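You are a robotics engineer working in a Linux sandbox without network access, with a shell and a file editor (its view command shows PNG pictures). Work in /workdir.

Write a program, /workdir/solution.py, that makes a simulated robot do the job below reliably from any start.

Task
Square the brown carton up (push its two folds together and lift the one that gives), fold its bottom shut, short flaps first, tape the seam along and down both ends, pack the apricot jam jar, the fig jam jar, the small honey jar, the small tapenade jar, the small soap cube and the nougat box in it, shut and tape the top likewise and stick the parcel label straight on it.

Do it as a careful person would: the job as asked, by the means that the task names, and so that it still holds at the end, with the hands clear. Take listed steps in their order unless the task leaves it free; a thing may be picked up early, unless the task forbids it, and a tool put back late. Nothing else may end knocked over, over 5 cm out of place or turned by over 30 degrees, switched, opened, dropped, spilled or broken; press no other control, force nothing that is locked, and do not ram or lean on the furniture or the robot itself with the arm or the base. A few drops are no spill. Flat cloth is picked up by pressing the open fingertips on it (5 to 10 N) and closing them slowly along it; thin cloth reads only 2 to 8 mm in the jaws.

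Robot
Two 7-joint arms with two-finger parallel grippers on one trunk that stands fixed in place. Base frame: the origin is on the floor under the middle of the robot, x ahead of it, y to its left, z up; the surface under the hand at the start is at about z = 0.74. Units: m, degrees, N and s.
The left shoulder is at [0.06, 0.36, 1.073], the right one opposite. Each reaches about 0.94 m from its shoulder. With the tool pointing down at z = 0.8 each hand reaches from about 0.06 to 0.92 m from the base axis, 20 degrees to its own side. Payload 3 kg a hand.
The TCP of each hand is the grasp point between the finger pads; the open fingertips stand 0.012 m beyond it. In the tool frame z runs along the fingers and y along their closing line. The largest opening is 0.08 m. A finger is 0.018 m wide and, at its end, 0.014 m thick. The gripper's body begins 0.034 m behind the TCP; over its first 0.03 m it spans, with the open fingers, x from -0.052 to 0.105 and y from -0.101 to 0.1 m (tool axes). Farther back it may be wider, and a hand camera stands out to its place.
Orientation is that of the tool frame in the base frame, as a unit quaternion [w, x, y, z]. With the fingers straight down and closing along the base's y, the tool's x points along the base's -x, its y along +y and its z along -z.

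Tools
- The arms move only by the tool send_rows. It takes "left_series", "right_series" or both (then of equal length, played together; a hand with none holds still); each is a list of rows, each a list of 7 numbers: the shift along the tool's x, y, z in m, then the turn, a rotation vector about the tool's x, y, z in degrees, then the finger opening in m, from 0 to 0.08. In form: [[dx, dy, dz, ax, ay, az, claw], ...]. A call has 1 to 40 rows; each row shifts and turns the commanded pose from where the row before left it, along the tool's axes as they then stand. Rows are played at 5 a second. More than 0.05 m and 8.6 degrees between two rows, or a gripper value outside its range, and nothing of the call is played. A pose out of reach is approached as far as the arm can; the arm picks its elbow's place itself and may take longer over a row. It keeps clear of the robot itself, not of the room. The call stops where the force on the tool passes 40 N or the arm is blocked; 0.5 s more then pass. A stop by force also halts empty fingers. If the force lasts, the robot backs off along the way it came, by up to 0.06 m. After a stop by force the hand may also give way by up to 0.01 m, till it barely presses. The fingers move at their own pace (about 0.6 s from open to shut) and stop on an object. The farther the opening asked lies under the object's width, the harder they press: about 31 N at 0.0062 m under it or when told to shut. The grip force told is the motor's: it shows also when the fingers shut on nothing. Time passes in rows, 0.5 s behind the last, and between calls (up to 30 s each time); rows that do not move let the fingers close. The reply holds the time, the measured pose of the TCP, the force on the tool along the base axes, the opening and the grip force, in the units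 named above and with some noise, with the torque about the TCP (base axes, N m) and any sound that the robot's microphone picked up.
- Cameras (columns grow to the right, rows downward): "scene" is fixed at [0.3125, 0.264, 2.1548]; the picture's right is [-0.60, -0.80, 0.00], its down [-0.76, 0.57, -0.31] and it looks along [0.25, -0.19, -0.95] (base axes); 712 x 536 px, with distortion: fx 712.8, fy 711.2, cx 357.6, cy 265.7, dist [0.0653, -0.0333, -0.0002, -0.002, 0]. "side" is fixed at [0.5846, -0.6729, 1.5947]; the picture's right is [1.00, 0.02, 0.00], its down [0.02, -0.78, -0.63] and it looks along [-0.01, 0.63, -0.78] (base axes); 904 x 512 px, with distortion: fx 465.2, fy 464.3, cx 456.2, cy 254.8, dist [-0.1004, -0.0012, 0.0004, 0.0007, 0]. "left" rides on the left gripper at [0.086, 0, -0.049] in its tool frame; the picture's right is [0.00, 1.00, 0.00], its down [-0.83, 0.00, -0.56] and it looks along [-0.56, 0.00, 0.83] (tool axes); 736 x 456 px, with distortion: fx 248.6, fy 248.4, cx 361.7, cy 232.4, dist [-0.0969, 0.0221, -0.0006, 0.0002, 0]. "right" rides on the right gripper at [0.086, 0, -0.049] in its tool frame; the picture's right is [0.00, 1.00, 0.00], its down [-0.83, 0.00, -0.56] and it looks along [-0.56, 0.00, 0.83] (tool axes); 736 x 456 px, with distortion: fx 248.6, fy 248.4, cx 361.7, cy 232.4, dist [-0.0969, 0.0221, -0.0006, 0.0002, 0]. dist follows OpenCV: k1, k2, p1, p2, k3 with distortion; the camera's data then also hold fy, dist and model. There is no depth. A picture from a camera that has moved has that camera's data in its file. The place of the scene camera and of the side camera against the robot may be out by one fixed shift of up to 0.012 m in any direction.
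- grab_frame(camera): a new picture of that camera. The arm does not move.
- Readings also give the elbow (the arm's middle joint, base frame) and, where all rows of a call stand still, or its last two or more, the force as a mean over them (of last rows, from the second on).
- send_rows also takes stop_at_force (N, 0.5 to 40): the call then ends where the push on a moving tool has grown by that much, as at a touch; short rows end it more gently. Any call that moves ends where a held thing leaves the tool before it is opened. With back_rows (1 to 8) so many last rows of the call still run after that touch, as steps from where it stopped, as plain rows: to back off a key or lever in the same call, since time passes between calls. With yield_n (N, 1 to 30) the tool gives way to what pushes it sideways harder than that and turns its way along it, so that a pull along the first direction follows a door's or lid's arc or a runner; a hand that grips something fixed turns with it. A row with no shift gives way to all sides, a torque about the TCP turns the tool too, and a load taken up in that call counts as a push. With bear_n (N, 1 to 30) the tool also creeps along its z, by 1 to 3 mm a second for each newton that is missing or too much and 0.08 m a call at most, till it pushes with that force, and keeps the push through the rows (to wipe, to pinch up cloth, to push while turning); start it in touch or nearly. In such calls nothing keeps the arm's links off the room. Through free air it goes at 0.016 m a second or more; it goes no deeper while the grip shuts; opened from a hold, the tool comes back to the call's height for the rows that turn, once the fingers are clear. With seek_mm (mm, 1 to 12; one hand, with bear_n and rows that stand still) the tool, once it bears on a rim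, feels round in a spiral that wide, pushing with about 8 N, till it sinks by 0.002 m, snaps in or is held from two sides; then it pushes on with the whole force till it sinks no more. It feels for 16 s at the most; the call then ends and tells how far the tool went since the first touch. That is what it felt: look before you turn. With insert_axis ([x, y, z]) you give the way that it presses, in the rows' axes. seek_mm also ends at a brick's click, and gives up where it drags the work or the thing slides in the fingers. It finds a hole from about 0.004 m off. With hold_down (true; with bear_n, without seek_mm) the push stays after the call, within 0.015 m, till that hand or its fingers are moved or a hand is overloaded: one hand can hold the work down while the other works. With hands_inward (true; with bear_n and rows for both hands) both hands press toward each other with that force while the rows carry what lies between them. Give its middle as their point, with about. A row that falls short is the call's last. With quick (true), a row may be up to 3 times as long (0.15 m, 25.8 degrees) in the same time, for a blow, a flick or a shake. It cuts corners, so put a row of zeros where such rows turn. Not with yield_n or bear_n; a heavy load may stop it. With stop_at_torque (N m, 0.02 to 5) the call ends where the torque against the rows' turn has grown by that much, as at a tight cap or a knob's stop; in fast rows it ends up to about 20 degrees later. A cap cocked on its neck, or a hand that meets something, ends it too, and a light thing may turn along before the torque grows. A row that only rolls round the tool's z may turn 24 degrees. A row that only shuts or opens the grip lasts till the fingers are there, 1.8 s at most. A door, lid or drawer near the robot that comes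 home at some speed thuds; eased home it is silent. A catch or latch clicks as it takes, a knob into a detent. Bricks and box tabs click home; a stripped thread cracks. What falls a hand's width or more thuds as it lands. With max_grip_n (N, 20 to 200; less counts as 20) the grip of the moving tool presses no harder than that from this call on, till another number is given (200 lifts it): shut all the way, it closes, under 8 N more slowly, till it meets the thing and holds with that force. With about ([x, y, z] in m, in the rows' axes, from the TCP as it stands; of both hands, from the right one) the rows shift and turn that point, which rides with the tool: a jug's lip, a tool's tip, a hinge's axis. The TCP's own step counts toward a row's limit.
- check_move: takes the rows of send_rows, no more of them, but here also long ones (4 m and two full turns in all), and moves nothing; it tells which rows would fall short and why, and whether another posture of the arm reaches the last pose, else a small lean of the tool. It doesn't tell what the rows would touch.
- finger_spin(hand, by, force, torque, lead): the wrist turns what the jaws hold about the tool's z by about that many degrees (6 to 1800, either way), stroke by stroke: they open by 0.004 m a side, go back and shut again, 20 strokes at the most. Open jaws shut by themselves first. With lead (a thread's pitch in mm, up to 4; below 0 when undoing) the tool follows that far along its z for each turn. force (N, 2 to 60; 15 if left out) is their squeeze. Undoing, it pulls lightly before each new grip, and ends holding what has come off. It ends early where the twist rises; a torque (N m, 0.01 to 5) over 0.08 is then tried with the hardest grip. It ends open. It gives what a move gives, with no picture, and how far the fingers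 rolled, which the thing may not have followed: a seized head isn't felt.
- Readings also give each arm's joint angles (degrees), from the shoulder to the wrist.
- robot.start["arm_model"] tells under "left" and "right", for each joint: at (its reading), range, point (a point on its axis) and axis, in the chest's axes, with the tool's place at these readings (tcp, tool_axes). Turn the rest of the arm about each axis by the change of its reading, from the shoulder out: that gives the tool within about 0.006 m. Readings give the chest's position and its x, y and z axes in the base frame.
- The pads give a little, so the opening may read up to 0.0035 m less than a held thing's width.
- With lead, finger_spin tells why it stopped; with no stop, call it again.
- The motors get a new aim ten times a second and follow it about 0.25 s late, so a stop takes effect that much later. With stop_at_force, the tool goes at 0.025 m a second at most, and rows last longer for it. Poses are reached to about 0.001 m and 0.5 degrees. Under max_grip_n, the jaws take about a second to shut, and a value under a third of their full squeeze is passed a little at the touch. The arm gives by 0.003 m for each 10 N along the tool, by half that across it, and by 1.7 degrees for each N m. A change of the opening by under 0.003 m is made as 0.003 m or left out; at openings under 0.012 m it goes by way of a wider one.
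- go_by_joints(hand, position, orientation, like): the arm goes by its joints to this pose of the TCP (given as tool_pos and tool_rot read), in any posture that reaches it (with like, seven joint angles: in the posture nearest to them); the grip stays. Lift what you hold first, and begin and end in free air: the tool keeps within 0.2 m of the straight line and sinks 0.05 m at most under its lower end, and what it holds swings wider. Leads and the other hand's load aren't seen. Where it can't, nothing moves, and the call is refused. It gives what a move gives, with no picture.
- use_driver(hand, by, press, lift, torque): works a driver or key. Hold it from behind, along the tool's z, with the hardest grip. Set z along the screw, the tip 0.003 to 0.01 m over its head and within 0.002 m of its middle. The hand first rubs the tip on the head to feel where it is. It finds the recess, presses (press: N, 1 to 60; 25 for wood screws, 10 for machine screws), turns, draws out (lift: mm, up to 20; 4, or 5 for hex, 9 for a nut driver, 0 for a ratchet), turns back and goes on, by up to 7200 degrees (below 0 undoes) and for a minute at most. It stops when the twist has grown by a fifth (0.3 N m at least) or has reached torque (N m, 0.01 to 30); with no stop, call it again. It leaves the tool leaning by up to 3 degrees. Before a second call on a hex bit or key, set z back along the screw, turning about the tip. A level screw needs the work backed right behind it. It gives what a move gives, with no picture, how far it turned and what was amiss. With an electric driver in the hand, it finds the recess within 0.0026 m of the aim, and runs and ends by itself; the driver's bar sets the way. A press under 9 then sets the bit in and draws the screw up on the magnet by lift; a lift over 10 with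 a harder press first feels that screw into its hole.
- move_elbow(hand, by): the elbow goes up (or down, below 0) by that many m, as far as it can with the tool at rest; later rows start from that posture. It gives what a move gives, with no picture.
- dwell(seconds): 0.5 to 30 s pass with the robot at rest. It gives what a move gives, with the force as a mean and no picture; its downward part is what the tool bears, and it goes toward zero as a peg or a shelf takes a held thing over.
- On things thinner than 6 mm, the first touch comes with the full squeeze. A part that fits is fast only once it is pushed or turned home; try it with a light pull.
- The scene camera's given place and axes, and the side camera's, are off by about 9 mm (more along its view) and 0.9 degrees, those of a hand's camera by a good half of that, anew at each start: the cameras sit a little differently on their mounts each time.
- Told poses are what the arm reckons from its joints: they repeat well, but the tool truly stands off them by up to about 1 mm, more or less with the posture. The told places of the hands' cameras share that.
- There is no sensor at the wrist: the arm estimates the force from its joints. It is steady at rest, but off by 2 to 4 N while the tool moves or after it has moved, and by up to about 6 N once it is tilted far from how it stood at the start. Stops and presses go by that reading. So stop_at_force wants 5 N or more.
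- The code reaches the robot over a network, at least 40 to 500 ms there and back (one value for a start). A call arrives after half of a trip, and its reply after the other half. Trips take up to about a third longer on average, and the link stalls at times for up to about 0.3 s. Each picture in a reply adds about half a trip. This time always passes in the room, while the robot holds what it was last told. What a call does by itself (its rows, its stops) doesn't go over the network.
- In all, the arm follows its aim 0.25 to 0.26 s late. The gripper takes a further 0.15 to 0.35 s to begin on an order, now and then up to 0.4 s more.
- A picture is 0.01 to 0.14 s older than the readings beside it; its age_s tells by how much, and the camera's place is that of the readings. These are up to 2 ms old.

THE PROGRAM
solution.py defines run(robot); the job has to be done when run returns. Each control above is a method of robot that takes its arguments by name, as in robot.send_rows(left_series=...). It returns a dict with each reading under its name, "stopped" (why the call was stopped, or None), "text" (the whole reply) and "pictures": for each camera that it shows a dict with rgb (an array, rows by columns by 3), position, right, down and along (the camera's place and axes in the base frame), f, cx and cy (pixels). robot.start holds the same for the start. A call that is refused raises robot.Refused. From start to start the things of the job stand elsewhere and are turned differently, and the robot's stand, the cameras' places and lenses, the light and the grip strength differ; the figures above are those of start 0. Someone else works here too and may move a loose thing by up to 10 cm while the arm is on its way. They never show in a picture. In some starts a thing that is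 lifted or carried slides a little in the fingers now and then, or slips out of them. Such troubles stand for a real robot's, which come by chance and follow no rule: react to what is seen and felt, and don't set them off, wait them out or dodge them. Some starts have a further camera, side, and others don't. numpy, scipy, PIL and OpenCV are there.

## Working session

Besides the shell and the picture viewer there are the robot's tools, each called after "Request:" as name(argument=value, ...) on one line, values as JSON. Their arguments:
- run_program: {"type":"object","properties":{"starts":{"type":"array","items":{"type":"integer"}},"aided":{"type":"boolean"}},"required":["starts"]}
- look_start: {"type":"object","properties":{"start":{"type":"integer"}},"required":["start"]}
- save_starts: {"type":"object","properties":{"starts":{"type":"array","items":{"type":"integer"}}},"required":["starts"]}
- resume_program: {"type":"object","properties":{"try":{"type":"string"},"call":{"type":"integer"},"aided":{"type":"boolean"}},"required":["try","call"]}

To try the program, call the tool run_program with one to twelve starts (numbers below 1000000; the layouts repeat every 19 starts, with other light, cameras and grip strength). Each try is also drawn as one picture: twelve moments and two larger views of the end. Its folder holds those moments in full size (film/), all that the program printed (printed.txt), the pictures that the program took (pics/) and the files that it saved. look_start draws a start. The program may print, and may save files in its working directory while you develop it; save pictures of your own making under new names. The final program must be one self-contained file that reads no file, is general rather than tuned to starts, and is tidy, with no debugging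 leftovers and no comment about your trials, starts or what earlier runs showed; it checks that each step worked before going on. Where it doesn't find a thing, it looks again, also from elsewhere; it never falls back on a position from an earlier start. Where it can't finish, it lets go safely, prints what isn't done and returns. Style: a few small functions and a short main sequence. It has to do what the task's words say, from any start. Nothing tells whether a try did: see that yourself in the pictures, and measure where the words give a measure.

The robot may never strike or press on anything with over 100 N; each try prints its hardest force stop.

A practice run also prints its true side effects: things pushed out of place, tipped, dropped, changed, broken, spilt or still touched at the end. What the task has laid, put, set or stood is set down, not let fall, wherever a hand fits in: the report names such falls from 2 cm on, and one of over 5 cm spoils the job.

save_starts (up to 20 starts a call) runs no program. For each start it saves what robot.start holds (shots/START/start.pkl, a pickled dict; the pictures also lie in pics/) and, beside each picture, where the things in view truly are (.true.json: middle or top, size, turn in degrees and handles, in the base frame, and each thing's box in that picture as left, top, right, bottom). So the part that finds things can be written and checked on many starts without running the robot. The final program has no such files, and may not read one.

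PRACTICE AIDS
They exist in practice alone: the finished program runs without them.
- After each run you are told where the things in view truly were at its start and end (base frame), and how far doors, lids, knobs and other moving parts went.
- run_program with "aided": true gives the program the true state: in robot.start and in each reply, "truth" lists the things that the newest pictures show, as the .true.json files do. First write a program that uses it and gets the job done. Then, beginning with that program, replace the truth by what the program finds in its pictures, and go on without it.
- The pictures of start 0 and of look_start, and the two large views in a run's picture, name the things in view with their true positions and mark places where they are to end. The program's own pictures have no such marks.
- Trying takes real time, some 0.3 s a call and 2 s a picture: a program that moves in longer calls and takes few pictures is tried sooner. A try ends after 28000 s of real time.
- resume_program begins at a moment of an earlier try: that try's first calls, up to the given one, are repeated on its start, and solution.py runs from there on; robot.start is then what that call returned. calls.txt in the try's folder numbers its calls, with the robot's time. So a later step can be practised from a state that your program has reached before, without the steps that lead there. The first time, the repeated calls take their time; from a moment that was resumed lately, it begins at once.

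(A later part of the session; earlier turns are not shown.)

Request:
run_program(starts=[6,15], aided=true)

```text
start 6: the program ran to its end; ended at 786 s after 332 calls; force stops 0; side effects: pc label is still touched; picture: runs/056_start6/film.png
truly, at the start (base frame, m): brown carton middle [0.562, -0.103, 0.741], turned -71.0 degrees; apricot jam jar middle [0.667, 0.182, 0.774], turned 12.0 degrees; brown carton inside top [0.523, -0.117, 0.813], turned -71.0 degrees; fig jam jar middle [0.747, 0.199, 0.774], turned 12.0 degrees; small honey jar middle [0.649, 0.265, 0.774], turned 12.0 degrees; small tapenade jar middle [0.729, 0.282, 0.774], turned 12.0 degrees; small soap cube middle [0.685, 0.099, 0.767], turned 12.0 degrees; nougat box middle [0.765, 0.116, 0.765], turned 12.0 degrees; parcel label middle [0.653, -0.568, 0.815], turned -73.0 degrees; goods tray middle [0.707, 0.191, 0.748], turned 12.0 degrees; brown carton back bottom flap middle [0.53, -0.262, 0.75], turned to 0.0 degrees (shut 90.0, open 0.0); brown carton front bottom flap middle [0.484, -0.13, 0.741], turned to 0.0 degrees (shut 90.0, open 0.0); brown carton left bottom flap middle [0.477, -0.101, 0.747], turned to 0.0 degrees (shut 90.0, open 0.0); brown carton left top flap middle [0.627, -0.048, 0.747], turned to 0.0 degrees (shut 90.0, open 0.0); brown carton back wall middle [0.608, -0.235, 0.75], turned to 178.0 degrees (shut 90.0, open 0.0); brown carton left wall middle [0.552, -0.075, 0.747], turned to 2.0 degrees (shut 90.0, open 0.0)
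truly, at the end (base frame, m): brown carton middle [0.575, -0.007, 0.789], turned 0.0 degrees; apricot jam jar middle [0.644, -0.11, 0.775], turned 9.0 degrees; brown carton inside top [0.575, -0.079, 0.747], turned 0.0 degrees; fig jam jar middle [0.643, -0.042, 0.775], turned 12.0 degrees; small honey jar middle [0.507, -0.107, 0.775], turned 9.0 degrees; small tapenade jar middle [0.507, -0.042, 0.775], turned 11.0 degrees; small soap cube middle [0.576, -0.109, 0.765], turned 0.0 degrees; nougat box middle [0.576, -0.042, 0.763], turned 0.0 degrees; parcel label middle [0.498, -0.086, 0.938], turned -106.0 degrees; brown carton left top flap middle [0.509, -0.079, 0.833], turned to 89.9 degrees (shut 90.0, open 0.0); brown carton back top flap middle [0.576, -0.115, 0.836], turned to 90.2 degrees (shut 90.0, open 0.0); brown carton front top flap middle [0.575, -0.043, 0.836], turned to 90.3 degrees (shut 90.0, open 0.0); brown carton left wall middle [0.474, -0.079, 0.789], turned to 89.9 degrees (shut 90.0, open 0.0); brown carton right top flap middle [0.642, -0.079, 0.833], turned to 89.9 degrees (shut 90.0, open 0.0); brown carton back wall middle [0.576, -0.15, 0.789], turned to 90.1 degrees (shut 90.0, open 0.0); brown carton left bottom flap middle [0.509, -0.079, 0.745], turned to 89.7 degrees (shut 90.0, open 0.0)
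truly, parts that move: brown carton back bottom flap turns from 90 (shut) to 0 (open) degrees: 0 at the start, -56.7 to 90.3 on the way, 90 at the end; brown carton front bottom flap turns from 90 (shut) to 0 (open) degrees: 0 at the start, -56.4 to 90.3 on the way, 90 at the end; brown carton left bottom flap turns from 90 (shut) to 0 (open) degrees: 0 at the start, 0 to 102.7 on the way, 89.7 at the end; brown carton left top flap turns from 90 (shut) to 0 (open) degrees: 0 at the start, -99.4 to 110.6 on the way, 89.9 at the end; brown carton back wall turns from 90 (shut) to 0 (open) degrees: 178 at the start, 46.5 to 178 on the way, 90.1 at the end; brown carton left wall turns from 90 (shut) to 0 (open) degrees: 2 at the start, 2 to 133.5 on the way, 89.9 at the end; brown carton back top flap turns from 90 (shut) to 0 (open) degrees: 0 at the start, -146.6 to 90.3 on the way, 90.2 at the end; brown carton front top flap turns from 90 (shut) to 0 (open) degrees: 0 at the start, -145 to 90.3 on the way, 90.3 at the end

start 15: the program ran to its end; ended at 721 s after 333 calls; force stops 0; side effects: none; picture: runs/056_start15/film.png
truly, at the start (base frame, m): brown carton middle [0.653, 0.185, 0.741], turned -103.0 degrees; apricot jam jar middle [0.59, 0.487, 0.774], turned -86.0 degrees; brown carton inside top [0.612, 0.194, 0.813], turned -103.0 degrees; fig jam jar middle [0.596, 0.406, 0.774], turned -86.0 degrees; small honey jar middle [0.675, 0.493, 0.774], turned -86.0 degrees; small tapenade jar middle [0.681, 0.411, 0.774], turned -86.0 degrees; small soap cube middle [0.506, 0.482, 0.767], turned -86.0 degrees; nougat box middle [0.511, 0.4, 0.765], turned -86.0 degrees; parcel label middle [0.6, -0.363, 0.815], turned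 -86.0 degrees; brown carton back wall middle [0.621, 0.048, 0.75], turned to 178.0 degrees (shut 90.0, open 0.0); brown carton back bottom flap middle [0.541, 0.067, 0.75], turned to 0.0 degrees (shut 90.0, open 0.0); brown carton back top flap middle [0.702, 0.029, 0.75], turned to 0.0 degrees (shut 90.0, open 0.0); brown carton right bottom flap middle [0.537, 0.037, 0.744], turned to -0.0 degrees (shut 90.0, open 0.0); goods tray middle [0.593, 0.446, 0.748], turned -86.0 degrees; green tape gun middle [0.605, -0.169, 0.769], turned 11.0 degrees; brown carton front bottom flap middle [0.572, 0.203, 0.741], turned to 0.0 degrees (shut 90.0, open 0.0)
truly, at the end (base frame, m): brown carton middle [0.578, 0.084, 0.789], turned -2.0 degrees; apricot jam jar middle [0.643, -0.02, 0.775], turned -88.0 degrees; brown carton inside top [0.576, 0.013, 0.747], turned -2.0 degrees; fig jam jar middle [0.644, 0.048, 0.775], turned -84.0 degrees; small honey jar middle [0.507, -0.015, 0.775], turned -89.0 degrees; small tapenade jar middle [0.51, 0.051, 0.775], turned -88.0 degrees; small soap cube middle [0.576, -0.016, 0.765], turned -92.0 degrees; nougat box middle [0.578, 0.456, 0.765], turned -87.0 degrees; parcel label middle [0.6, -0.363, 0.815], turned -86.0 degrees; label feeder middle [0.626, -0.361, 0.777], turned -86.0 degrees; green tape gun middle [0.609, -0.162, 0.769], turned 8.0 degrees; brown carton back wall middle [0.575, -0.059, 0.789], turned to 90.6 degrees (shut 90.0, open 0.0); brown carton back top flap middle [0.576, -0.023, 0.836], turned to 90.2 degrees (shut 90.0, open 0.0); brown carton back bottom flap middle [0.576, -0.023, 0.741], turned to 90.0 degrees (shut 90.0, open 0.0); brown carton front top flap middle [0.577, 0.049, 0.836], turned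 to 90.3 degrees (shut 90.0, open 0.0); brown carton left top flap middle [0.51, 0.015, 0.833], turned to 89.9 degrees (shut 90.0, open 0.0)
truly, parts that move: brown carton back wall turns from 90 (shut) to 0 (open) degrees: 178 at the start, 45.9 to 178 on the way, 90.6 at the end; brown carton back bottom flap turns from 90 (shut) to 0 (open) degrees: 0 at the start, -57.1 to 90.3 on the way, 90 at the end; brown carton back top flap turns from 90 (shut) to 0 (open) degrees: 0 at the start, -129.7 to 90.3 on the way, 90.2 at the end; brown carton right bottom flap turns from 90 (shut) to 0 (open) degrees: -0 at the start, -0 to 102.7 on the way, 89.7 at the end; brown carton front bottom flap turns from 90 (shut) to 0 (open) degrees: 0 at the start, -57.3 to 90.3 on the way, 90 at the end; brown carton left bottom flap turns from 90 (shut) to 0 (open) degrees: 0 at the start, 0 to 102.7 on the way, 89.7 at the end; brown carton left wall turns from 90 (shut) to 0 (open) degrees: 2 at the start, 2 to 134.1 on the way, 89.4 at the end; brown carton left top flap turns from 90 (shut) to 0 (open) degrees: 0 at the start, -98.6 to 111.7 on the way, 89.9 at the end
```

```bash
cd /workdir && for r in runs/056*; do ./L 200 $r | tail -3; tail -1 $r/calls.txt; done; ./L 150 runs/056_start15 | sed -n '/b_spread/,$p' | sed -e 's/| th \(..\).* in /\1 /' | head -60
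```

```text
 NOTE 330 ['right hand out of reach, approached as far as the arm can: row 5 (row 5: joint 2, 5 at its end (1 is at the shoulder); short by .011 m and 1.0 degrees)']
FAILED a pose was out of reach
#330 abort |l 450,281,1080 e -1,1,0 F -2,0,-2 q 10,-27,2,144,1,62,11 |r 547,-367,842 e 0,0,0 F -4,-2,-1 q -108,99,64,150,-164,47,-28 | th 89 BB:90 BT:90 FT:90 LT:90 in 576,13,747 y-2 t90
333 720.7 s grab_frame
 NOTE 329 ['right hand out of reach, approached as far as the arm can: row 5 (row 5: joint 5, 6 at its end (1 is at the shoulder); short by .008 m and 4.0 degrees)']
FAILED a pose was out of reach
#329 abort |l 476,246,1065 e 0,0,0 F -0,-1,1 q 0,-20,14,140,6,59,11 |r 504,-97,1006 e 0,0,0 F 2,2,1 q 90,21,-53,112,164,-33,-198 | th 90 BT:90 FT:90 LB:90 LT:90 RT:90 in 575,-79,747 y0 t90
332 785.7 s grab_frame
#78 ('b_spread', '616,10', 0, 'off', '0,0') 87 616,10,900 y180 t90
#80 held |l 616,23,918 e 1,1,1 F -2,-1,3 q 17,25,13,112,21,36,102 |r 646,-120,943 e 0,0,-1 F -0,-2,-2 q -4,28,13,112,78,66,43 | th 87 BB:-27 FB:-27 LB
#81 right |l 616,23,917 e 0,0,1 F 0,-1,2 |r 647,-36,940 e 1,3,3 F -1,0,7 87 609,11,900 y180 t90
#84 left |l 571,51,941 e 0,0,3 F -0,-0,4 q 14,15,14,124,43,35,-98 |r 647,-37,939 e 1,2,2 F -1,-1,4 q 2,32,16,108,82,58,45 | th 89 BB:59 FB:58 LB:88 RB
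#85 both |l 571,48,924 e 0,0,3 F -1,-1,5 |r 646,-31,921 e 0,2,2 F -1,-2,5 89 606,13,900 y-180 t90
#86 swung |l 578,17,922 e 1,0,5 F 0,-1,8 q 34,18,4,128,40,4,-47 |r 646,-31,919 e 0,2,0 F -1,-2,4 q 2,34,17,108,83,57,43 | th 90 BB:90 FB:90 LB:90 RB:9
#87 rest |l 578,17,922 e 1,0,5 F -1,-0,8 |r 646,-139,1026 e 0,1,-1 F 2,-1,-1 90 604,11,900 y-180 t90
#90 ('held', '604,10', 0, 'off', '-12,0') 90 604,10,900 y-180 t90
#97 gun |l 578,17,922 e 0,-0,5 F -0,-1,7 |r 564,-193,770 e 1,1,1 F -1,-1,1 w 22.1 90 603,11,900 y-180 t90
#98 gun up |r 563,-193,798 e 0,0,-1 F -2,1,-5 w 21.9 90 603,11,900 y-180 t90
#101 ('roll', '131,-42', '6,4,4') 90 603,11,900 y-180 t90
#102 ('roll', '125,-42', '3,1,-0') 90 603,11,900 y-180 t90
#103 ('roll', '113,-42', '2,-3,-5') 90 603,11,900 y-180 t90
#104 ('roll', '108,-42', '43,-5,-7') 90 603,10,900 y-180 t90
#105 ('roll', '107,-42', '53,-8,-13') 90 603,10,900 y-180 t90
#106 ('roll', '106,-42', '60,-5,-12') 90 603,10,900 y-180 t90
#107 ('roll', '106,-2', '48,-11,-7') 90 603,10,900 y-180 t90
#108 ('roll', '101,14', '8,-0,-6') 90 603,10,900 y-180 t90
#109 ('roll', '93,11', '11,4,6') 90 603,10,900 y-180 t90
#110 ('roll', '93,10', '2,5,18') 90 603,10,900 y-180 t90
#111 ('roll', '93,9', '-1,5,28') 90 603,10,900 y-180 t90
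#112 ('roll', '36,9', '6,5,28') 90 603,10,900 y-180 t90
#113 flank |l 583,69,921 e -1,0,4 F -4,-2,8 |r 692,11,1102 e 2,1,2 F 0,-2,3 w 21.9 90 603,11,900 y-180 t90
#115 ('roll', '-95,8', '24,10,13') 89 603,11,900 y-180 t90
#116 ('roll', '-126,-5', '14,10,-9') 89 603,11,900 y-180 t90
#117 ('roll', '-117,-5', '12,8,-8') 89 603,11,900 y-180 t90
#118 ('roll', '-115,-5', '-6,15,-20') 89 604,11,900 y-180 t90
#119 ('roll', '-114,-5', '-3,12,-27') 89 605,11,900 y-179 t90
#120 ('roll', '-113,-5', '-9,16,-31') 89 605,12,900 y-179 t90
#121 ('roll', '-111,-42', '-11,12,-29') 89 605,12,900 y-179 t90
 NOTE 122 ['heard: snap']
#122 ('roll', '-112,-42', '-7,14,-16') 89 605,12,900 y-179 t90
#123 ('roll', '-181,30', '31,22,-8') 89 605,12,900 y-179 t90
#132 ('b_taped', '605,12', 1, 'off', '-11,2') 89 605,12,900 y-179 t90
#133 pre |l 518,155,951 e -0,1,0 F -2,1,-2 q -78,-24,106,160,-0,-33,-52 |r 524,-131,949 e 1,2,-2 F -3,-1,1 q -76,-31,104,157,-11,-33,-40 | th 89 BB:90
#134 posture left |l 517,154,951 e -0,0,0 F -1,-1,-2 q 8,-1,13,142,-140,15,65 89 605,12,900 y-179 t90
#135 posture right |r 523,-133,951 e 0,-0,-0 F -3,0,-2 q -17,2,40,140,-138,15,62 89 605,12,900 y-179 t90
#135 pre |l 518,154,951 e -0,0,0 F -2,-0,-2 q 8,-1,13,142,-140,15,65 |r 523,-133,951 e 0,-0,-0 F -3,0,-2 q -17,2,40,140,-138,15,62 | th 89 BB:90 FB:90
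#137 squeezed |l 520,94,891 e 1,4,0 F -1,11,-2 q 13,12,17,138,-134,26,64 |r 524,-73,891 e 2,-4,-0 F -3,-10,0 q -10,17,41,137,-132,30,56 | th 89 BB:90 
#138 rolled |l 605,93,949 e 1,4,1 F -1,10,-1 q 4,42,21,77,9,96,-65 |r 606,-73,947 e 2,-4,-0 F -1,-12,-3 q -10,52,46,75,-7,96,-53 | th 89 BB:90 FB:90 R
#140 down |l 581,153,1022 e 1,-1,0 F -1,-1,-1 |r 580,-133,1022 e 0,1,0 F -2,0,-1 89 600,11,843 y-90 t91
#142 posture right |r 501,-190,1100 e 1,0,-0 F -2,-0,0 q 17,-14,4,130,1,64,20 89 600,11,843 y-90 t91
 right top flap [.479, .01, .945] [.514, .01, .945] .0 
#148 pinched |l 451,279,1080 e 1,-1,-0 F -0,0,-1 q -7,-28,17,144,9,63,4 |r 479,10,944 e 0,0,0 F -2,-2,-0 w 2.7 q 29,20,29,140,-124,86,66 | th 89 BB:90
#149 above |l 451,279,1080 e 1,-1,-0 F -1,-1,-1 q -7,-28,17,144,9,63,4 |r 672,11,901 e 0,1,-1 F -2,0,-1 w 2.7 q 8,44,30,85,-25,57,-45 | th 89 BB:90 FB
#150 set |l 451,279,1080 e 1,-1,-1 F -1,-1,-1 |r 672,10,881 e 0,0,-0 F -3,-2,0 w 2.7 89 575,11,753 y-1 t90
#155 ('t_open', '574,12', -1, 'off', '4,2') 89 574,12,747 y-1 t90
#157 bent |l 576,122,808 e 0,2,1 F -1,3,1 q -8,34,31,121,-32,33,-45 |r 574,-101,820 e 2,-5,13 F -8,-15,29 q 2,30,24,121,-22,33,-48 | th 89 BB:90 BT:-1
#158 let go |l 575,137,942 e -1,-0,-0 F -1,-0,-1 |r 572,-114,941 e 0,-0,-1 F -2,-1,0 89 574,13,747 y-1 t90
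#161 ('t_long', '574,13', -1, 'off', '0,1') 89 574,13,747 y-1 t90
#164 bent |l 416,15,838 e -1,-1,1 F 1,0,1 q -90,-21,139,142,20,16,32 |r 730,10,839 e 1,-0,-0 F -5,3,4 q 8,62,35,64,-35,63,-136 | th 89 LB:90 LT:-99 RB
#165 let go |l 450,15,980 e 0,-0,0 F -1,-0,-1 |r 696,10,978 e -0,-1,-1 F -0,-1,-2 89 576,13,747 y-2 t90
#167 posture left |l 554,213,1078 e -0,0,-0 F -1,0,-1 q 14,-6,2,124,0,62,16 89 576,13,747 y-2 t90
#169 ('t_spread', '576,13', -2, 'off', '2,0') 89 576,13,747 y-2 t90
#177 got |l 591,487,798 e 1,-0,-0 F -1,-1,-1 w 40.6 89 576,13,747 y-2 t90
#179 in |l 627,-19,806 e 0,-0,-0 F -1,0,-3 w 40.6 89 576,13,747 y-2 t90
#181 out |l 627,-19,929 e 0,-0,-1 F -0,-0,-1 89 576,13,747 y-2 t90
apricot jam jar ('68,-32,-63', -87.0, 0)
#190 got |l 596,406,797 e 0,-1,-1 F -1,0,-1 w 41.0 | BT:-68 FB:90 FT:-78 LT:-50 in 576,13,747 y-2 t90
#192 in |l 629,47,806 e -1,-0,0 F -1,0,-2 w 40.6 89 576,13,747 y-2 t90
```

```bash
cd /workdir && cat src/a_core.py && cat B L e.py
```

```text
"""Erect a carton, tape its bottom, pack six goods, tape its top and label it."""
from collections import namedtuple

import cv2
import numpy as np
from scipy.optimize import least_squares
from scipy.spatial.transform import Rotation

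X, Y, Z = np.eye(3)
HANDS = ('left', 'right')
SIDES = {'left': Y, 'right': -Y}
TABLE = 0.74


class Failed(Exception):
    """A step did not work and cannot be put right."""


# ---------------------------------------------------------------- geometry

def vec(*values):
    return np.array(values, float)


def unit(v):
    return np.asarray(v, float) / np.linalg.norm(v)


def sin(degrees):
    return np.sin(np.radians(degrees))


def cos(degrees):
    return np.cos(np.radians(degrees))


def turn(axis, degrees):
    return Rotation.from_rotvec(unit(axis) * np.radians(degrees)).as_matrix()


def frame(z, x):
    return np.column_stack([x, np.cross(z, x), z])


def down(yaw=0.0):
    """Fingers straight down; at yaw 0 the camera is on the robot's side."""
    return turn(Z, yaw) @ frame(-Z, -X)


def lean(side, degrees, camera=1):
    """Hand leaning toward `side`, its camera on the upper (1) or lower (-1) side."""
    return frame(-side * sin(degrees) - Z * cos(degrees),
                 camera * (Z * sin(degrees) - side * cos(degrees)))


def touch(point, normal, rot, claw, gap=0.0):
    """Hand pose whose fingertips stand `gap` off the plane through `point`."""
    reach = abs(rot[:, 0] @ normal) * 0.009 + abs(rot[:, 1] @ normal) * (claw / 2 + 0.014)
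    return point + (gap + reach) * normal - 0.012 * rot[:, 2], rot, claw


# ---------------------------------------------------------------- motion

class Arms:
    """Moves both hands through waypoints (position, rotation, opening); None keeps a value."""

    def __init__(self, robot):
        self.robot, self.reading = robot, robot.start
        self.aim = {h: self.pose(h) for h in HANDS}
        self.claw = {h: min(0.08, max(0.0, self.width(h))) for h in HANDS}
        self.heard = ''

    def pose(self, hand):
        w, x, y, z = self.reading[hand + '_tool_rot']
        return vec(*self.reading[hand + '_tool_pos']), Rotation.from_quat([x, y, z, w]).as_matrix()

    def width(self, hand):
        return self.reading[hand + '_width']

    def rows(self, paths, step, twist):
        rows = {h: [] for h in paths}
        for k in range(max(map(len, paths.values()))):
            legs, count = {}, 1
            for hand, path in paths.items():
                old = (*self.aim[hand], self.claw[hand])
                asked = (*(path[k] if k < len(path) else ()), None, None, None)
                pos, rot, claw = (o if a is None else a for o, a in zip(old, asked))
                spin = Rotation.from_matrix(old[1].T @ rot).as_rotvec()
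                legs[hand] = old[1], pos - old[0], spin, claw
                size = max(np.linalg.norm(pos - old[0]) / step, np.degrees(np.linalg.norm(spin)) / twist)
                count = max(count, int(np.ceil(size - 1e-6)))
                self.aim[hand], self.claw[hand] = (pos, rot), claw
            for hand, (rot, shift, spin, claw) in legs.items():
                for i in range(count):
                    axes = rot @ Rotation.from_rotvec(spin * i / count).as_matrix()
                    rows[hand].append(np.r_[axes.T @ shift / count, np.degrees(spin) / count, claw].tolist())
        return rows

    def move(self, paths, step=0.04, twist=8.0, **options):
        """Plays the paths; returns True where a stop that was asked for ended them."""
        paths = {h: p if isinstance(p, list) else [p] for h, p in paths.items()}
        rows = self.rows(paths, step, twist)
        for first in range(0, len(rows[next(iter(rows))]), 40):
            series = {h + '_series': r[first:first + 40] for h, r in rows.items()}
            self.reading = self.robot.send_rows(**series, **options)
            text, stopped = self.reading['text'], self.reading['stopped']
            self.heard += ' '.join(line for line in text.splitlines() if line.startswith('heard'))
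            if stopped or 'out of reach' in text:
                self.aim.update({h: self.pose(h) for h in paths})
                if stopped and 'stop_at_force' in options:
                    return True
                raise Failed(stopped or 'a pose was out of reach')
        return False

    def follow(self, steps, step=0.04, twist=8.0):
        self.move({h: [poses[h] for poses in steps] for h in HANDS}, step, twist)

    def go(self, hand, pos=None, rot=None, claw=None, **options):
        return self.move({hand: (pos, rot, claw)}, **options)

    def shift(self, hand, by, **options):
        return self.go(hand, self.aim[hand][0] + by, **options)

    def grip(self, hand, claw):
        self.move({hand: [(None, None, claw), (), (), ()]})
        return self.width(hand)

    def park(self, spots):
        """Brings the hands up to the spots, fingers down and open, and the arms into their usual posture."""
        paths = {}
        for hand, spot in spots.items():
            pos, rot = self.aim[hand]
            paths[hand] = [(vec(*pos[:2], max(pos[2], min(pos[2] + 0.06, spot[2]))),)]
            if rot[0, 0] > 0.5:
                paths[hand].append((spot, lean(SIDES[hand], 0, -1)))
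            paths[hand].append((spot, down(), 0.08))
        self.move(paths)
        for hand in spots:
            self.posture(hand, (15, -15, 0, 135, 0, 60, 15))

    def posture(self, hand, joints):
        """Brings the arm into the posture nearest to these joint angles; the hand ends where it is."""
        if np.abs(vec(*self.reading[hand + '_joint angles']) - joints).max() > 50:
            pos, rot = self.aim[hand]
            self.reading = self.robot.go_by_joints(hand=hand, position=pos.tolist(), like=list(joints),
                                                   orientation=np.roll(Rotation.from_matrix(rot).as_quat(), 1).tolist())
            dbg('posture '+hand,1,hand[0])

    def home(self, *hands):
        self.park({h: vec(0.45, 0, 1.08) + 0.28 * SIDES[h] for h in hands or HANDS})

    def wait(self, seconds):
        self.reading = self.robot.dwell(seconds=seconds)

    def lag(self, hand):
        """How far the hand is held back from its aim: about 0.45 mm for each newton."""
        return self.pose(hand)[0] - self.aim[hand][0]

    def look(self, camera):
        return self.robot.grab_frame(camera=camera)['pictures'][camera]
#!/bin/bash
cat src/*.py e.py > solution.py; python chk.py
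#!/bin/bash
# L [width] [run dir]
R=${2:-$(ls -d runs/* | tail -1)}; echo $R $(date +%T); cat $(find $R -name log.txt) | grep -v "NOTE [0-9]* \['heard: rip[, rip]*'\]" | sed -e 's/[BFLR][BT]:-\?0 //g' -e 's/ 0\./ ./g;s/-0\./-./g;s/\[0\./[./g;s/  */ /g' | cut -c1-${1:-220}
CALL0=0
def experiment(a): whole(a)
```

```bash
cd /workdir && cat src/c_box.py
```

```text
# ---------------------------------------------------------------- squaring and turning the carton

FLAP = 0.07
HALF_LONG, HALF_WIDE = 0.1015, 0.0715      # centre to the middle of a wall
ON_FLAPS, ON_BOTTOM = 0.1665, 0.098        # height of the shut upper face


class Box(namedtuple('Box', 'x y yaw height')):
    """The carton standing on the table; `along` is the direction of its seam."""

    @property
    def along(self):
        return turn(Z, self.yaw) @ X

    @property
    def across(self):
        return turn(Z, self.yaw) @ Y

    def at(self, along=0.0, across=0.0, up=0.0):
        return vec(self.x, self.y, TABLE + self.height + up) + along * self.along + across * self.across

    def hinge(self, side):
        if abs(side @ self.along) > 0.5:
            return self.at(up=-0.0045) + HALF_LONG * side
        return self.at(up=-0.0015) + HALF_WIDE * side


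def arc(first, last, step=15.0):
    return np.linspace(first, last, int(np.ceil(abs(last - first) / step)) + 1)


def raised(poses, by):
    return {h: (p[0] + by * Z, *p[1:]) for h, p in poses.items()}


def at_folds(x, y, yaw, squeeze, angle=2, leans=(12, 12), press=0.0):
    """Both hands at the folds of the carton, which lies flat around (x, y) and is opened by `angle`."""
    u = turn(Z, yaw) @ X
    fixed = vec(x, y, TABLE + 0.006) - (0.17 - squeeze) * u
    gives = (vec(x, y, TABLE + 0.0078 + 0.14 * sin(angle) - press)
             + (0.03 + 0.14 * cos(angle) + 0.003 * sin(angle) - squeeze) * u)
    left, right = lean(-u, -leans[0], -1), lean(u, -leans[1], -1)
    return {'left': (fixed + left @ vec(0.009, 0, -0.0075), left, 0.05),
            'right': (gives + right @ vec(0.009, 0, -0.001), right, 0.05)}


def free_place(flat, things, xs):
    """The place near `flat` where the flat carton and the hands at its folds keep clear of the things (x, y, radius)."""
    rim = np.array([(u, v) for u in np.linspace(-0.17, 0.17, 7) for v in (-0.118, 0.118)]
                   + [(u, v) for u in (-0.205, 0.205) for v in np.linspace(-0.1, 0.1, 5)]) @ turn(Z, flat[2])[:2, :2].T

    def merit(place):
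        room = (np.linalg.norm((place + rim)[:, None] - things[:, :2], axis=2) - things[:, 2]).min()
        return min(room, 0.02) - 0.05 * np.linalg.norm(place - flat[:2])
    return max((vec(x, y) for x in xs for y in flat[1] + np.arange(-0.12, 0.121, 0.005)), key=merit)


def drag_flat(arms, flat, place):
    """Presses on the middle of the flat carton and draws it to `place`."""
    hand, height = 'left' if flat[1] > 0 else 'right', TABLE + 0.0185
    arms.move({hand: [(vec(*flat[:2], height + 0.1), down(), 0.08), (vec(*flat[:2], height + 0.01),)]})
    arms.move({hand: [(vec(*flat[:2], height - 0.003),), (vec(*place, height - 0.003),)]}, 0.01)
    dbg('pulled')
    arms.shift(hand, 0.1 * Z)


def slide_flat(arms, flat, place):
    """Takes the flat carton by its folds and slides it to `place`, its folds left and right."""
    arms.follow([raised(at_folds(*flat, -0.012), 0.1)])
    arms.follow([at_folds(*flat, -0.012)], 0.02)
    arms.follow([at_folds(*flat, 0.002)], 0.005)
    dbg('folds', 1)
    arms.follow([at_folds(*pose, 0.002) for pose in np.linspace(flat, (*place, -90), 7)], 0.015, 4)
    dbg('slid', 1)


def square_up(arms, place):
    """Pushes the folds together, lifts the one that gives and bends the tube past square."""
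    x, y = place

    def opened(angle, shift=0.105, squeeze=0.003, left=-15):
        back = max(0.0, 0.0273 - 0.0655 / np.tan(np.radians(angle)))       # the wall meets the left hand's body
        press = np.interp(angle, (50, 85, 100, 150), (0, 0.008, 0.008, 0.003))
        leans = left, np.interp(angle, (30, 45, 85), (12, 25, 40))
        poses = at_folds(x, y - shift, -90, squeeze, angle, leans, press)
        poses['left'] = (poses['left'][0] + back * Y + 0.0055 * (left < 0) * Z, *poses['left'][1:])
        return poses

    arms.follow([at_folds(x, y, -90, 0.003), raised(at_folds(x, y, -90, 0.003), 0.02)]
                + [raised(at_folds(x, y, -90, s, leans=(-2, -2)), 0.02) for s in (0.003, 0.009)], 0.003, 4)
    dbg('air')
    arms.follow([opened(20, 0, 0.006, 10), opened(30, 0, 0.004, 10), opened(38, 0, 0.004, 10)], 0.007)
    dbg('38')
    arms.follow([opened(38, 0.05, 0.004, 8), opened(45, 0.105, 0.004, 0)], 0.012)
    dbg('45')
    arms.follow([opened(55, squeeze=0.004)], 0.004)
    dbg('55')
    for aa in ((65,75),(85,93,100)):
        arms.follow([opened(a) for a in aa], 0.008); dbg(aa[-1])
    arms.move({'left': [(arms.aim['left'][0] + 0.01 * Y + 0.03 * Z,), (arms.aim['left'][0] + 0.14 * Y + 0.2 * Z,)]})
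    arms.move({'right': [opened(a, squeeze=0.002)['right'] for a in arc(107, 137, 6)]}, 0.012)
    arms.wait(8)                                    # the creases take a while to set
    dbg('overbent')
    arms.move({'right': [opened(a, squeeze=0)['right'] for a in arc(130, 80, 10)]}, 0.012)
    arms.shift('right', vec(0, -0.02, 0.08), step=0.02)
    dbg('rest')
    return x, y - 0.02


def stand_up(arms, flap, height, place):
    """Pinches the upper flap, whose edge is at `flap`, and stands the carton with that flap on top at `place`."""
    level, halfway = frame(X, -Y), turn(Y, 45) @ frame(X, -Y)
    grasp, end = flap + 0.025 * X, vec(*place, TABLE + height + 0.0685 - 0.025)
    arms.move({'right': [(grasp - 0.03 * X + 0.12 * Z, frame(-Z, -Y), 0.05),
                         (grasp - 0.06 * X + 0.08 * Z, halfway), (grasp - 0.05 * X, level)]})
    arms.go('right', grasp, step=0.015)
    arms.grip('right', 0.0)
    dbg('pinched',1)
    arms.move({'right': [(vec(*grasp[:2], 1.0),), (vec(*(grasp + end)[:2] / 2, 1.03), halfway),
                         (vec(*place, 1.0), frame(-Z, -Y)), (end + 0.02 * Z,)]}, 0.025, 6)
    dbg('above',1)
    arms.go('right', end, step=0.006)
    dbg('set')
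    arms.grip('right', 0.03)
    arms.shift('right', 0.08 * Z)


def swing_round(arms, box, place):
    """Pinches the far long flap and turns the standing carton till its seam points ahead."""
    side = box.across * np.sign(box.across[0])
    grasp, end = box.hinge(side) + (FLAP - 0.025) * Z, Box(*place, 0, box.height)
    rot = frame(-Z, np.cross(side, Z))
    arms.move({'right': [(grasp + 0.08 * Z, rot, 0.04), (grasp,)]}, 0.03)
    arms.grip('right', 0.0)
    dbg('pinched')
    target = end.hinge(-Y) + (FLAP - 0.025) * Z
    arms.move({'right': [(grasp + 0.01 * Z,), (target + 0.01 * Z, down(0)), (target,)]}, 0.01, 6)
    arms.grip('right', 0.03)
    arms.shift('right', 0.08 * Z)
    dbg('swung')
    return end


def tip_over(arms, box, place):
    """Takes the carton between both hands and stands it on an end, open toward the robot; its bottom is at `place`."""
    def poses(corner, roll, gap, yaw=0.0):
        rot = turn(Z, yaw) @ turn(Y, roll - 50)
        return {h: (corner + rot @ (s * (0.0835 + gap) - 0.024 * Z), rot @ lean(s, 8, -1), 0.024)
                for h, s in SIDES.items()}

    start, end = box.at(-0.103), vec(*place, TABLE + 0.206)
    arms.follow([poses(start + 0.12 * Z, 50, 0.08, box.yaw), poses(start + 0.06 * Z, 0, 0.06, box.yaw)])
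    dbg('pre',1)
    for hand in HANDS:
        arms.posture(hand, (7, 16, 36, 137, -107, 41, 46))
    dbg('pre',1)
    arms.follow([poses(start + 0.02 * Z, 0, 0.02, box.yaw), poses(start, 0, 0.012, box.yaw)])
    arms.follow([poses(start, 0, -0.004, box.yaw)], 0.004)
    dbg('squeezed',1)
    arms.follow([poses(start + (end - start) * r / 90 * (X + Y) + (0.206 * sin(r) + ON_FLAPS * (cos(r) - 1) + 0.02) * Z,
                       r, -0.004, box.yaw * (1 - r / 90)) for r in arc(0, 90)], 0.02, 5)
    dbg('rolled',1)
    arms.follow([poses(end, 90, -0.004), poses(end, 90, 0.015)], 0.005)
    arms.follow([poses(end + 0.1 * Z - 0.04 * X, 50, 0.06)])
    dbg('down')


# ---------------------------------------------------------------- flaps

def on_flap(box, side, angle, rot, claw, face=1, gap=0.0):
    """Pose that touches a flap's outer (1) or inner (-1) face. Angle 0 is upright, 90 shut."""
    radius = np.interp(angle, (30, 70), (0.054, 0.04))
    tilt = np.degrees(np.arctan2(rot[:, 2] @ side, -rot[2, 2]))
    edge = box.hinge(side) + FLAP * (Z * cos(angle) - side * sin(angle))
    angle = max(angle, tilt) if face > 0 else min(angle, tilt)      # else its edge meets the finger's side
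    outward, normal = Z * cos(angle) - side * sin(angle), face * (side * cos(angle) + Z * sin(angle))
    return touch(edge - (FLAP - radius) * outward, normal, rot, claw, gap + 0.0015)


def bend_pair(arms, box, left, first, last, leans, camera=-1):
    """Bends two opposite flaps, the left hand's toward `left`, to an angle and eases them back to rest.

    `leans` holds how far each hand leans outward at a flap that is spread and at one that is upright.
    """
    face = np.sign(last - first)

    def poses(angle, gap=0.0):
        return {h: on_flap(box, s, angle, lean(s, np.interp(angle, (-50, 0), tilts), camera), 0.06, face, gap)
                for h, s, tilts in zip(HANDS, (left, -left), leans)}
    arms.follow([raised(poses(first, 0.015), 0.07), poses(first, 0.015)])
    arms.follow([poses(a) for a in arc(first, last)], 0.01)
    dbg('bent',1)
    arms.follow([poses(a) for a in arc(last, last - 60 * face)] + [raised(poses(last - 60 * face, 0.01), 0.08)], 0.02)
    dbg('let go')


def on_seam(box, up, swing=45, lift=0):
    """Left hand with one finger on the left flap; swung round that finger, the other one comes onto the right flap."""
    side, fingers = turn(Z, swing) @ box.across, turn(Z, swing) @ box.along
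    return touch(box.at(-0.008, 0.029, up) - 0.037 * fingers, Z, turn(side, lift) @ lean(side, 30, -1), 0.06)


def fold_long_flaps(arms, box):
    """Holds the short flaps down and folds the long ones over them; the left hand keeps them shut."""
    holder = lean(box.across, 20)

    def hold(up):
        return touch(box.at(across=0.0085, up=up), Z, holder, 0.08)

    def right(angle, gap=0.0):
        pos, rot, claw = on_flap(box, -box.across, angle, lean(-box.across, 70), 0.02, gap=gap)
        return pos + 0.03 * box.along, rot, claw

    def left(angle, gap=0.0):
        pos, rot, claw = on_flap(box, box.across, angle, lean(box.across, 30, -1), 0.06, gap=gap)
        return pos - 0.045 * box.along, rot, claw

    arms.move({'left': [(box.at(0, 0.1, 0.17), down(), 0.08), hold(0.1)],
               'right': [(box.at(0.03, -0.17, 0.12), down()), right(-30, 0.015)]})
    arms.move({'left': [hold(0.05), hold(-0.0045)]}, 0.008)
    dbg('held',1)
    arms.move({'right': [right(a) for a in arc(-30, 60)]}, 0.008)
    dbg('right')
    arms.shift('left', -0.11 * holder[:, 2], step=0.02)
    arms.move({'left': [(box.at(-0.04, 0.16, 0.15), down()), (box.at(-0.04, 0.15, 0.13), left(0)[1]), left(-30, 0.015)]})
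    arms.move({'left': [left(a) for a in arc(-30, 60)]}, 0.008)
    dbg('left',1)
    arms.follow([{'left': left(a), 'right': right(a)} for a in (75, 90)], 0.006)
    dbg('both')
    arms.move({'left': [on_seam(box, -0.001, swing, 5) for swing in arc(0, 45)] + [on_seam(box, -0.0045)]}, 0.008, 6)
    dbg('swung',1)
    arms.move({'right': [right(80), (box.at(0.03, -0.15, 0.12),)]}, 0.025)
    dbg('rest')


# ---------------------------------------------------------------- tape

ROLLER = vec(-0.188, -0.034, 0.0)       # the gun's roller, seen from the hand that holds it


def gun_pose(box, along, up, tilt):
    """Hand pose that puts the roller's axle there; `tilt` swings the handle toward the robot."""
    rot = turn(box.across, -tilt) @ frame(box.across, Z)
    return box.at(along, 0, up) - rot @ ROLLER, rot


def roll(arms, box, points, step=0.008, twist=4.0):
    """Leads the roller through the points; returns how far it is then held back (along, up)."""
    arms.move({'right': [gun_pose(box, *p) for p in points]}, step, twist)
    (pos, rot), (aim, aim_rot) = arms.pose('right'), arms.aim['right']
    lag = pos - aim + (rot - aim_rot) @ ROLLER
    dbg(('roll', f0(points[-1][:2],1e3), f0(lag,1e4)),0,'')
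    return vec(lag @ box.along, lag[2], 0)


def press_roller(arms, box, point, way, give, free):
    """Moves the roller from `point` along `way` till the card holds it back by `give`; returns that aim."""
    width = arms.width('right')
    for _ in range(10):
        miss = np.linalg.norm(give) - (roll(arms, box, [point], 0.004) - free) @ unit(give)
        if miss < 0.0004 or arms.width('right') > width + 0.0004:       # or the handle begins to prise the fingers
            return point
        point = point + max(0.8 * miss, 0.001) * way
    raise Failed('the tape gun finds no card to press on')


def take_gun(arms, gun):
    grasp = vec(*gun[:2], TABLE + 0.029) + turn(Z, gun[2]) @ vec(-0.046, -0.016, 0)
    arms.move({'right': [(grasp + 0.25 * Z, down(gun[2]), 0.06), (grasp + 0.04 * Z,)]})
    arms.go('right', grasp, step=0.015)
    arms.grip('right', 0.0)
    dbg('gun')
    arms.go('right', grasp + 0.03 * Z, step=0.01)
    dbg('gun up', 0, 'r')
    arms.go('right', grasp + 0.28 * Z, step=0.02)
    return grasp, down(gun[2])


def put_gun_back(arms, grasp, rot):
    arms.move({'right': [(vec(0.5, -0.2, 1.1), lean(-Y, 90)), (grasp + 0.25 * Z, rot), (grasp + 0.025 * Z,)]}, 0.02, 5)
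    arms.go('right', grasp, step=0.006)
    arms.grip('right', 0.05)
    arms.shift('right', 0.25 * Z)


def run_tape(arms, box):
    """Rolls tape up the far wall, along the seam and down the near wall while the left hand holds the flaps."""
    end, tab, flank = 0.103, -0.042, lean(box.across, 45, -1)
    arms.go('right', gun_pose(box, end + 0.03, 0.08, -10)[0] - 0.12 * box.across, gun_pose(box, 0, 0, -10)[1], step=0.02, twist=5)
    roll(arms, box, [(end + 0.03, 0.06, -10), (end + 0.028, tab, -10)], 0.02)
    free = roll(arms, box, [(end + 0.022, tab, -10)])
    far = press_roller(arms, box, vec(end + 0.01, tab, -10), -X, vec(0.0055, 0, 0), free)[0]
    edge = far - 0.0055
    roll(arms, box, [(far, -0.002, -10)])
    roll(arms, box, [(edge + 0.012 * cos(a), 0.014 * sin(a), -10) for a in (30, 60, 90)], 0.004)
    up = press_roller(arms, box, vec(edge - 0.008, 0.011, -10), -Y, vec(0, 0.0025, 0), free)[1]
    roll(arms, box, [(end - 0.04, up, -5), (0.036, up, -5)])
    arms.move({'left': [on_seam(box, 0.004), touch(box.at(-0.02, 0.05, 0.004), Z, flank, 0.08),
                        touch(box.at(-0.02, 0.05, -0.004), Z, flank, 0.08)]}, 0.01, 6)
    dbg('flank')
    edge -= 2 * end
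    roll(arms, box, [(-0.017, up, 0), (-0.047, up, 20), (-0.072, up - 0.001, 40), (edge + 0.01, up - 0.001, 55)])
    free = roll(arms, box, [(edge - 0.002, up + 0.002, 60), (edge - 0.013, 0.011, 60), (edge - 0.021, 0, 60),
                            (edge - 0.021, -0.005, 60)], 0.004)
    near = press_roller(arms, box, vec(edge - 0.012, -0.005, 60), X, vec(-0.0025, -0.0022, 0), free)[0] + 0.0015
    roll(arms, box, [(near, tab, 60)])
    roll(arms, box, [(near - 0.001, tab, 46), (near - 0.001, tab, 36)], twist=3)
    roll(arms, box, [(near - 0.04, tab, 36), (near - 0.07, 0.03, 20)], 0.02)
    arms.move({'left': [(box.at(0, 0.1, 0.06),), (box.at(-0.05, 0.22, 0.2), lean(Y, 0, -1))]})


# ---------------------------------------------------------------- packing

Good = namedtuple('Good', 'name width height grip slot')
GOODS = [Good('apricot jam jar', 0.049, 0.058, 0.017, (1, -1)), Good('fig jam jar', 0.049, 0.058, 0.017, (1, 1)),
         Good('small honey jar', 0.049, 0.058, 0.017, (-1, -1)), Good('small tapenade jar', 0.049, 0.058, 0.017, (-1, 1)),
         Good('small soap cube', 0.046, 0.045, 0.014, (0, -1)), Good('nougat box', 0.05, 0.04, 0.012, (0, 1))]


def pack(arms, box, good, at):
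    """Takes one of the goods from `at` (x, y, yaw) and stands it in its slot."""
    end, row = good.slot
    yaw = -90 if end else (at[2] + 135) % 90 - 135
    held = lean(Y, -10 if row > 0 else 0, -1)       # lifts the camera clear of the left flap
    lift = good.height - good.grip + 0.012
    grasp = vec(*at[:2], TABLE + 0.005 + lift)
    arms.move({'left': [(vec(*at[:2], 0.93), turn(Z, yaw + 90) @ held, 0.066), (grasp + 0.07 * Z,)]})
    eyes_snap('good_near', 'left')
    arms.go('left', grasp + 0.03 * Z)
    arms.go('left', grasp, step=0.012)
    width = arms.grip('left', 0.02)
    dbg('got', 0, 'l')
    tilt = turn(Z, box.yaw) @ turn(Y, -15 * end)    # keeps the outer finger off the end wall
    base = box.at(0.066 * end, 0.003 + 0.033 * row, 0.008 + 0.007 * abs(end) - box.height)
    target, rot = base + lift * tilt[:, 2], tilt @ held
    if not end:                                     # the hand is as long as the carton and stays above it
        target[2] = box.at(up=-0.033 + 0.003 * (row > 0))[2]
    arms.move({'left': [(vec(*at[:2], 0.95),), (vec(*target[:2], 0.95), rot), (target + 0.04 * Z,)]}, 0.03)
    arms.go('left', target, step=0.008)
    dbg('in', 0, 'l')
    arms.grip('left', width + 0.008)
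    arms.move({'left': [(target + 0.02 * tilt[:, 2],), (vec(*target[:2], 0.93),)]}, 0.02)
    dbg('out', 0, 'l')


# ---------------------------------------------------------------- label

def pitched(ahead, degrees):
    """Hand pointing ahead and down, one finger above the other."""
    return frame(ahead * cos(degrees) - Z * sin(degrees), np.cross(ahead, Z))


def take_label(arms, label):
    """Pinches the end that overhangs the feeder and peels the label off."""
    ahead = turn(Z, label[2]) @ X
    rot = pitched(ahead, 33)
    grasp = vec(*label[:2], TABLE + 0.0775) - 0.019 * ahead - 0.032 * rot[:, 2]
    arms.move({'right': [(grasp - 0.05 * ahead + 0.15 * Z, pitched(ahead, 90), 0.06), (grasp - 0.05 * rot[:, 2], rot)]})
    eyes_snap('label_near', 'right')
    arms.go('right', grasp, step=0.01)
    arms.grip('right', 0.0)
    dbg('pinched', 1, 'r')
    arms.move({'right': [(grasp + 0.05 * Z + 0.018 * ahead,), (grasp + 0.13 * Z + 0.025 * ahead,)]}, 0.008)
    eyes_snap('label_held', 'right')


def lay_label(arms, box):
    """Sets the free end down first, lowers the rest after it and draws the finger out from under it."""
    rot = pitched(box.along, 50)

    def hold(along, up, claw=0.0):
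        return box.at(along, 0.028, up) - 0.012 * rot[:, 2], rot, claw
    arms.move({'right': hold(0, 0.11)}, 0.02)
    dbg('over', 1, 'r')
    arms.move({'right': [hold(0, 0.078), hold(-0.016, 0.06), hold(-0.028, 0.04), hold(-0.031, 0.02),
                         hold(-0.031, 0.022, 0.016), (), (), (), hold(-0.05, 0.02, 0.016), hold(-0.075, 0.03, 0.016)]}, 0.005)
    arms.shift('right', 0.08 * Z)


def press_label(arms, box):
    """Presses the label on from its middle outward."""
    path = []
    for along in (0, 0.025, 0.047, -0.025, -0.047):
        path += [touch(box.at(along, 0.028, up), Z, down(box.yaw), 0.03) for up in (0.01, -0.003, -0.003, 0.01)]
    arms.move({'right': [touch(box.at(0, 0.028, 0.05), Z, down(box.yaw), 0.03)]})
    arms.move({'right': path}, 0.007)
```

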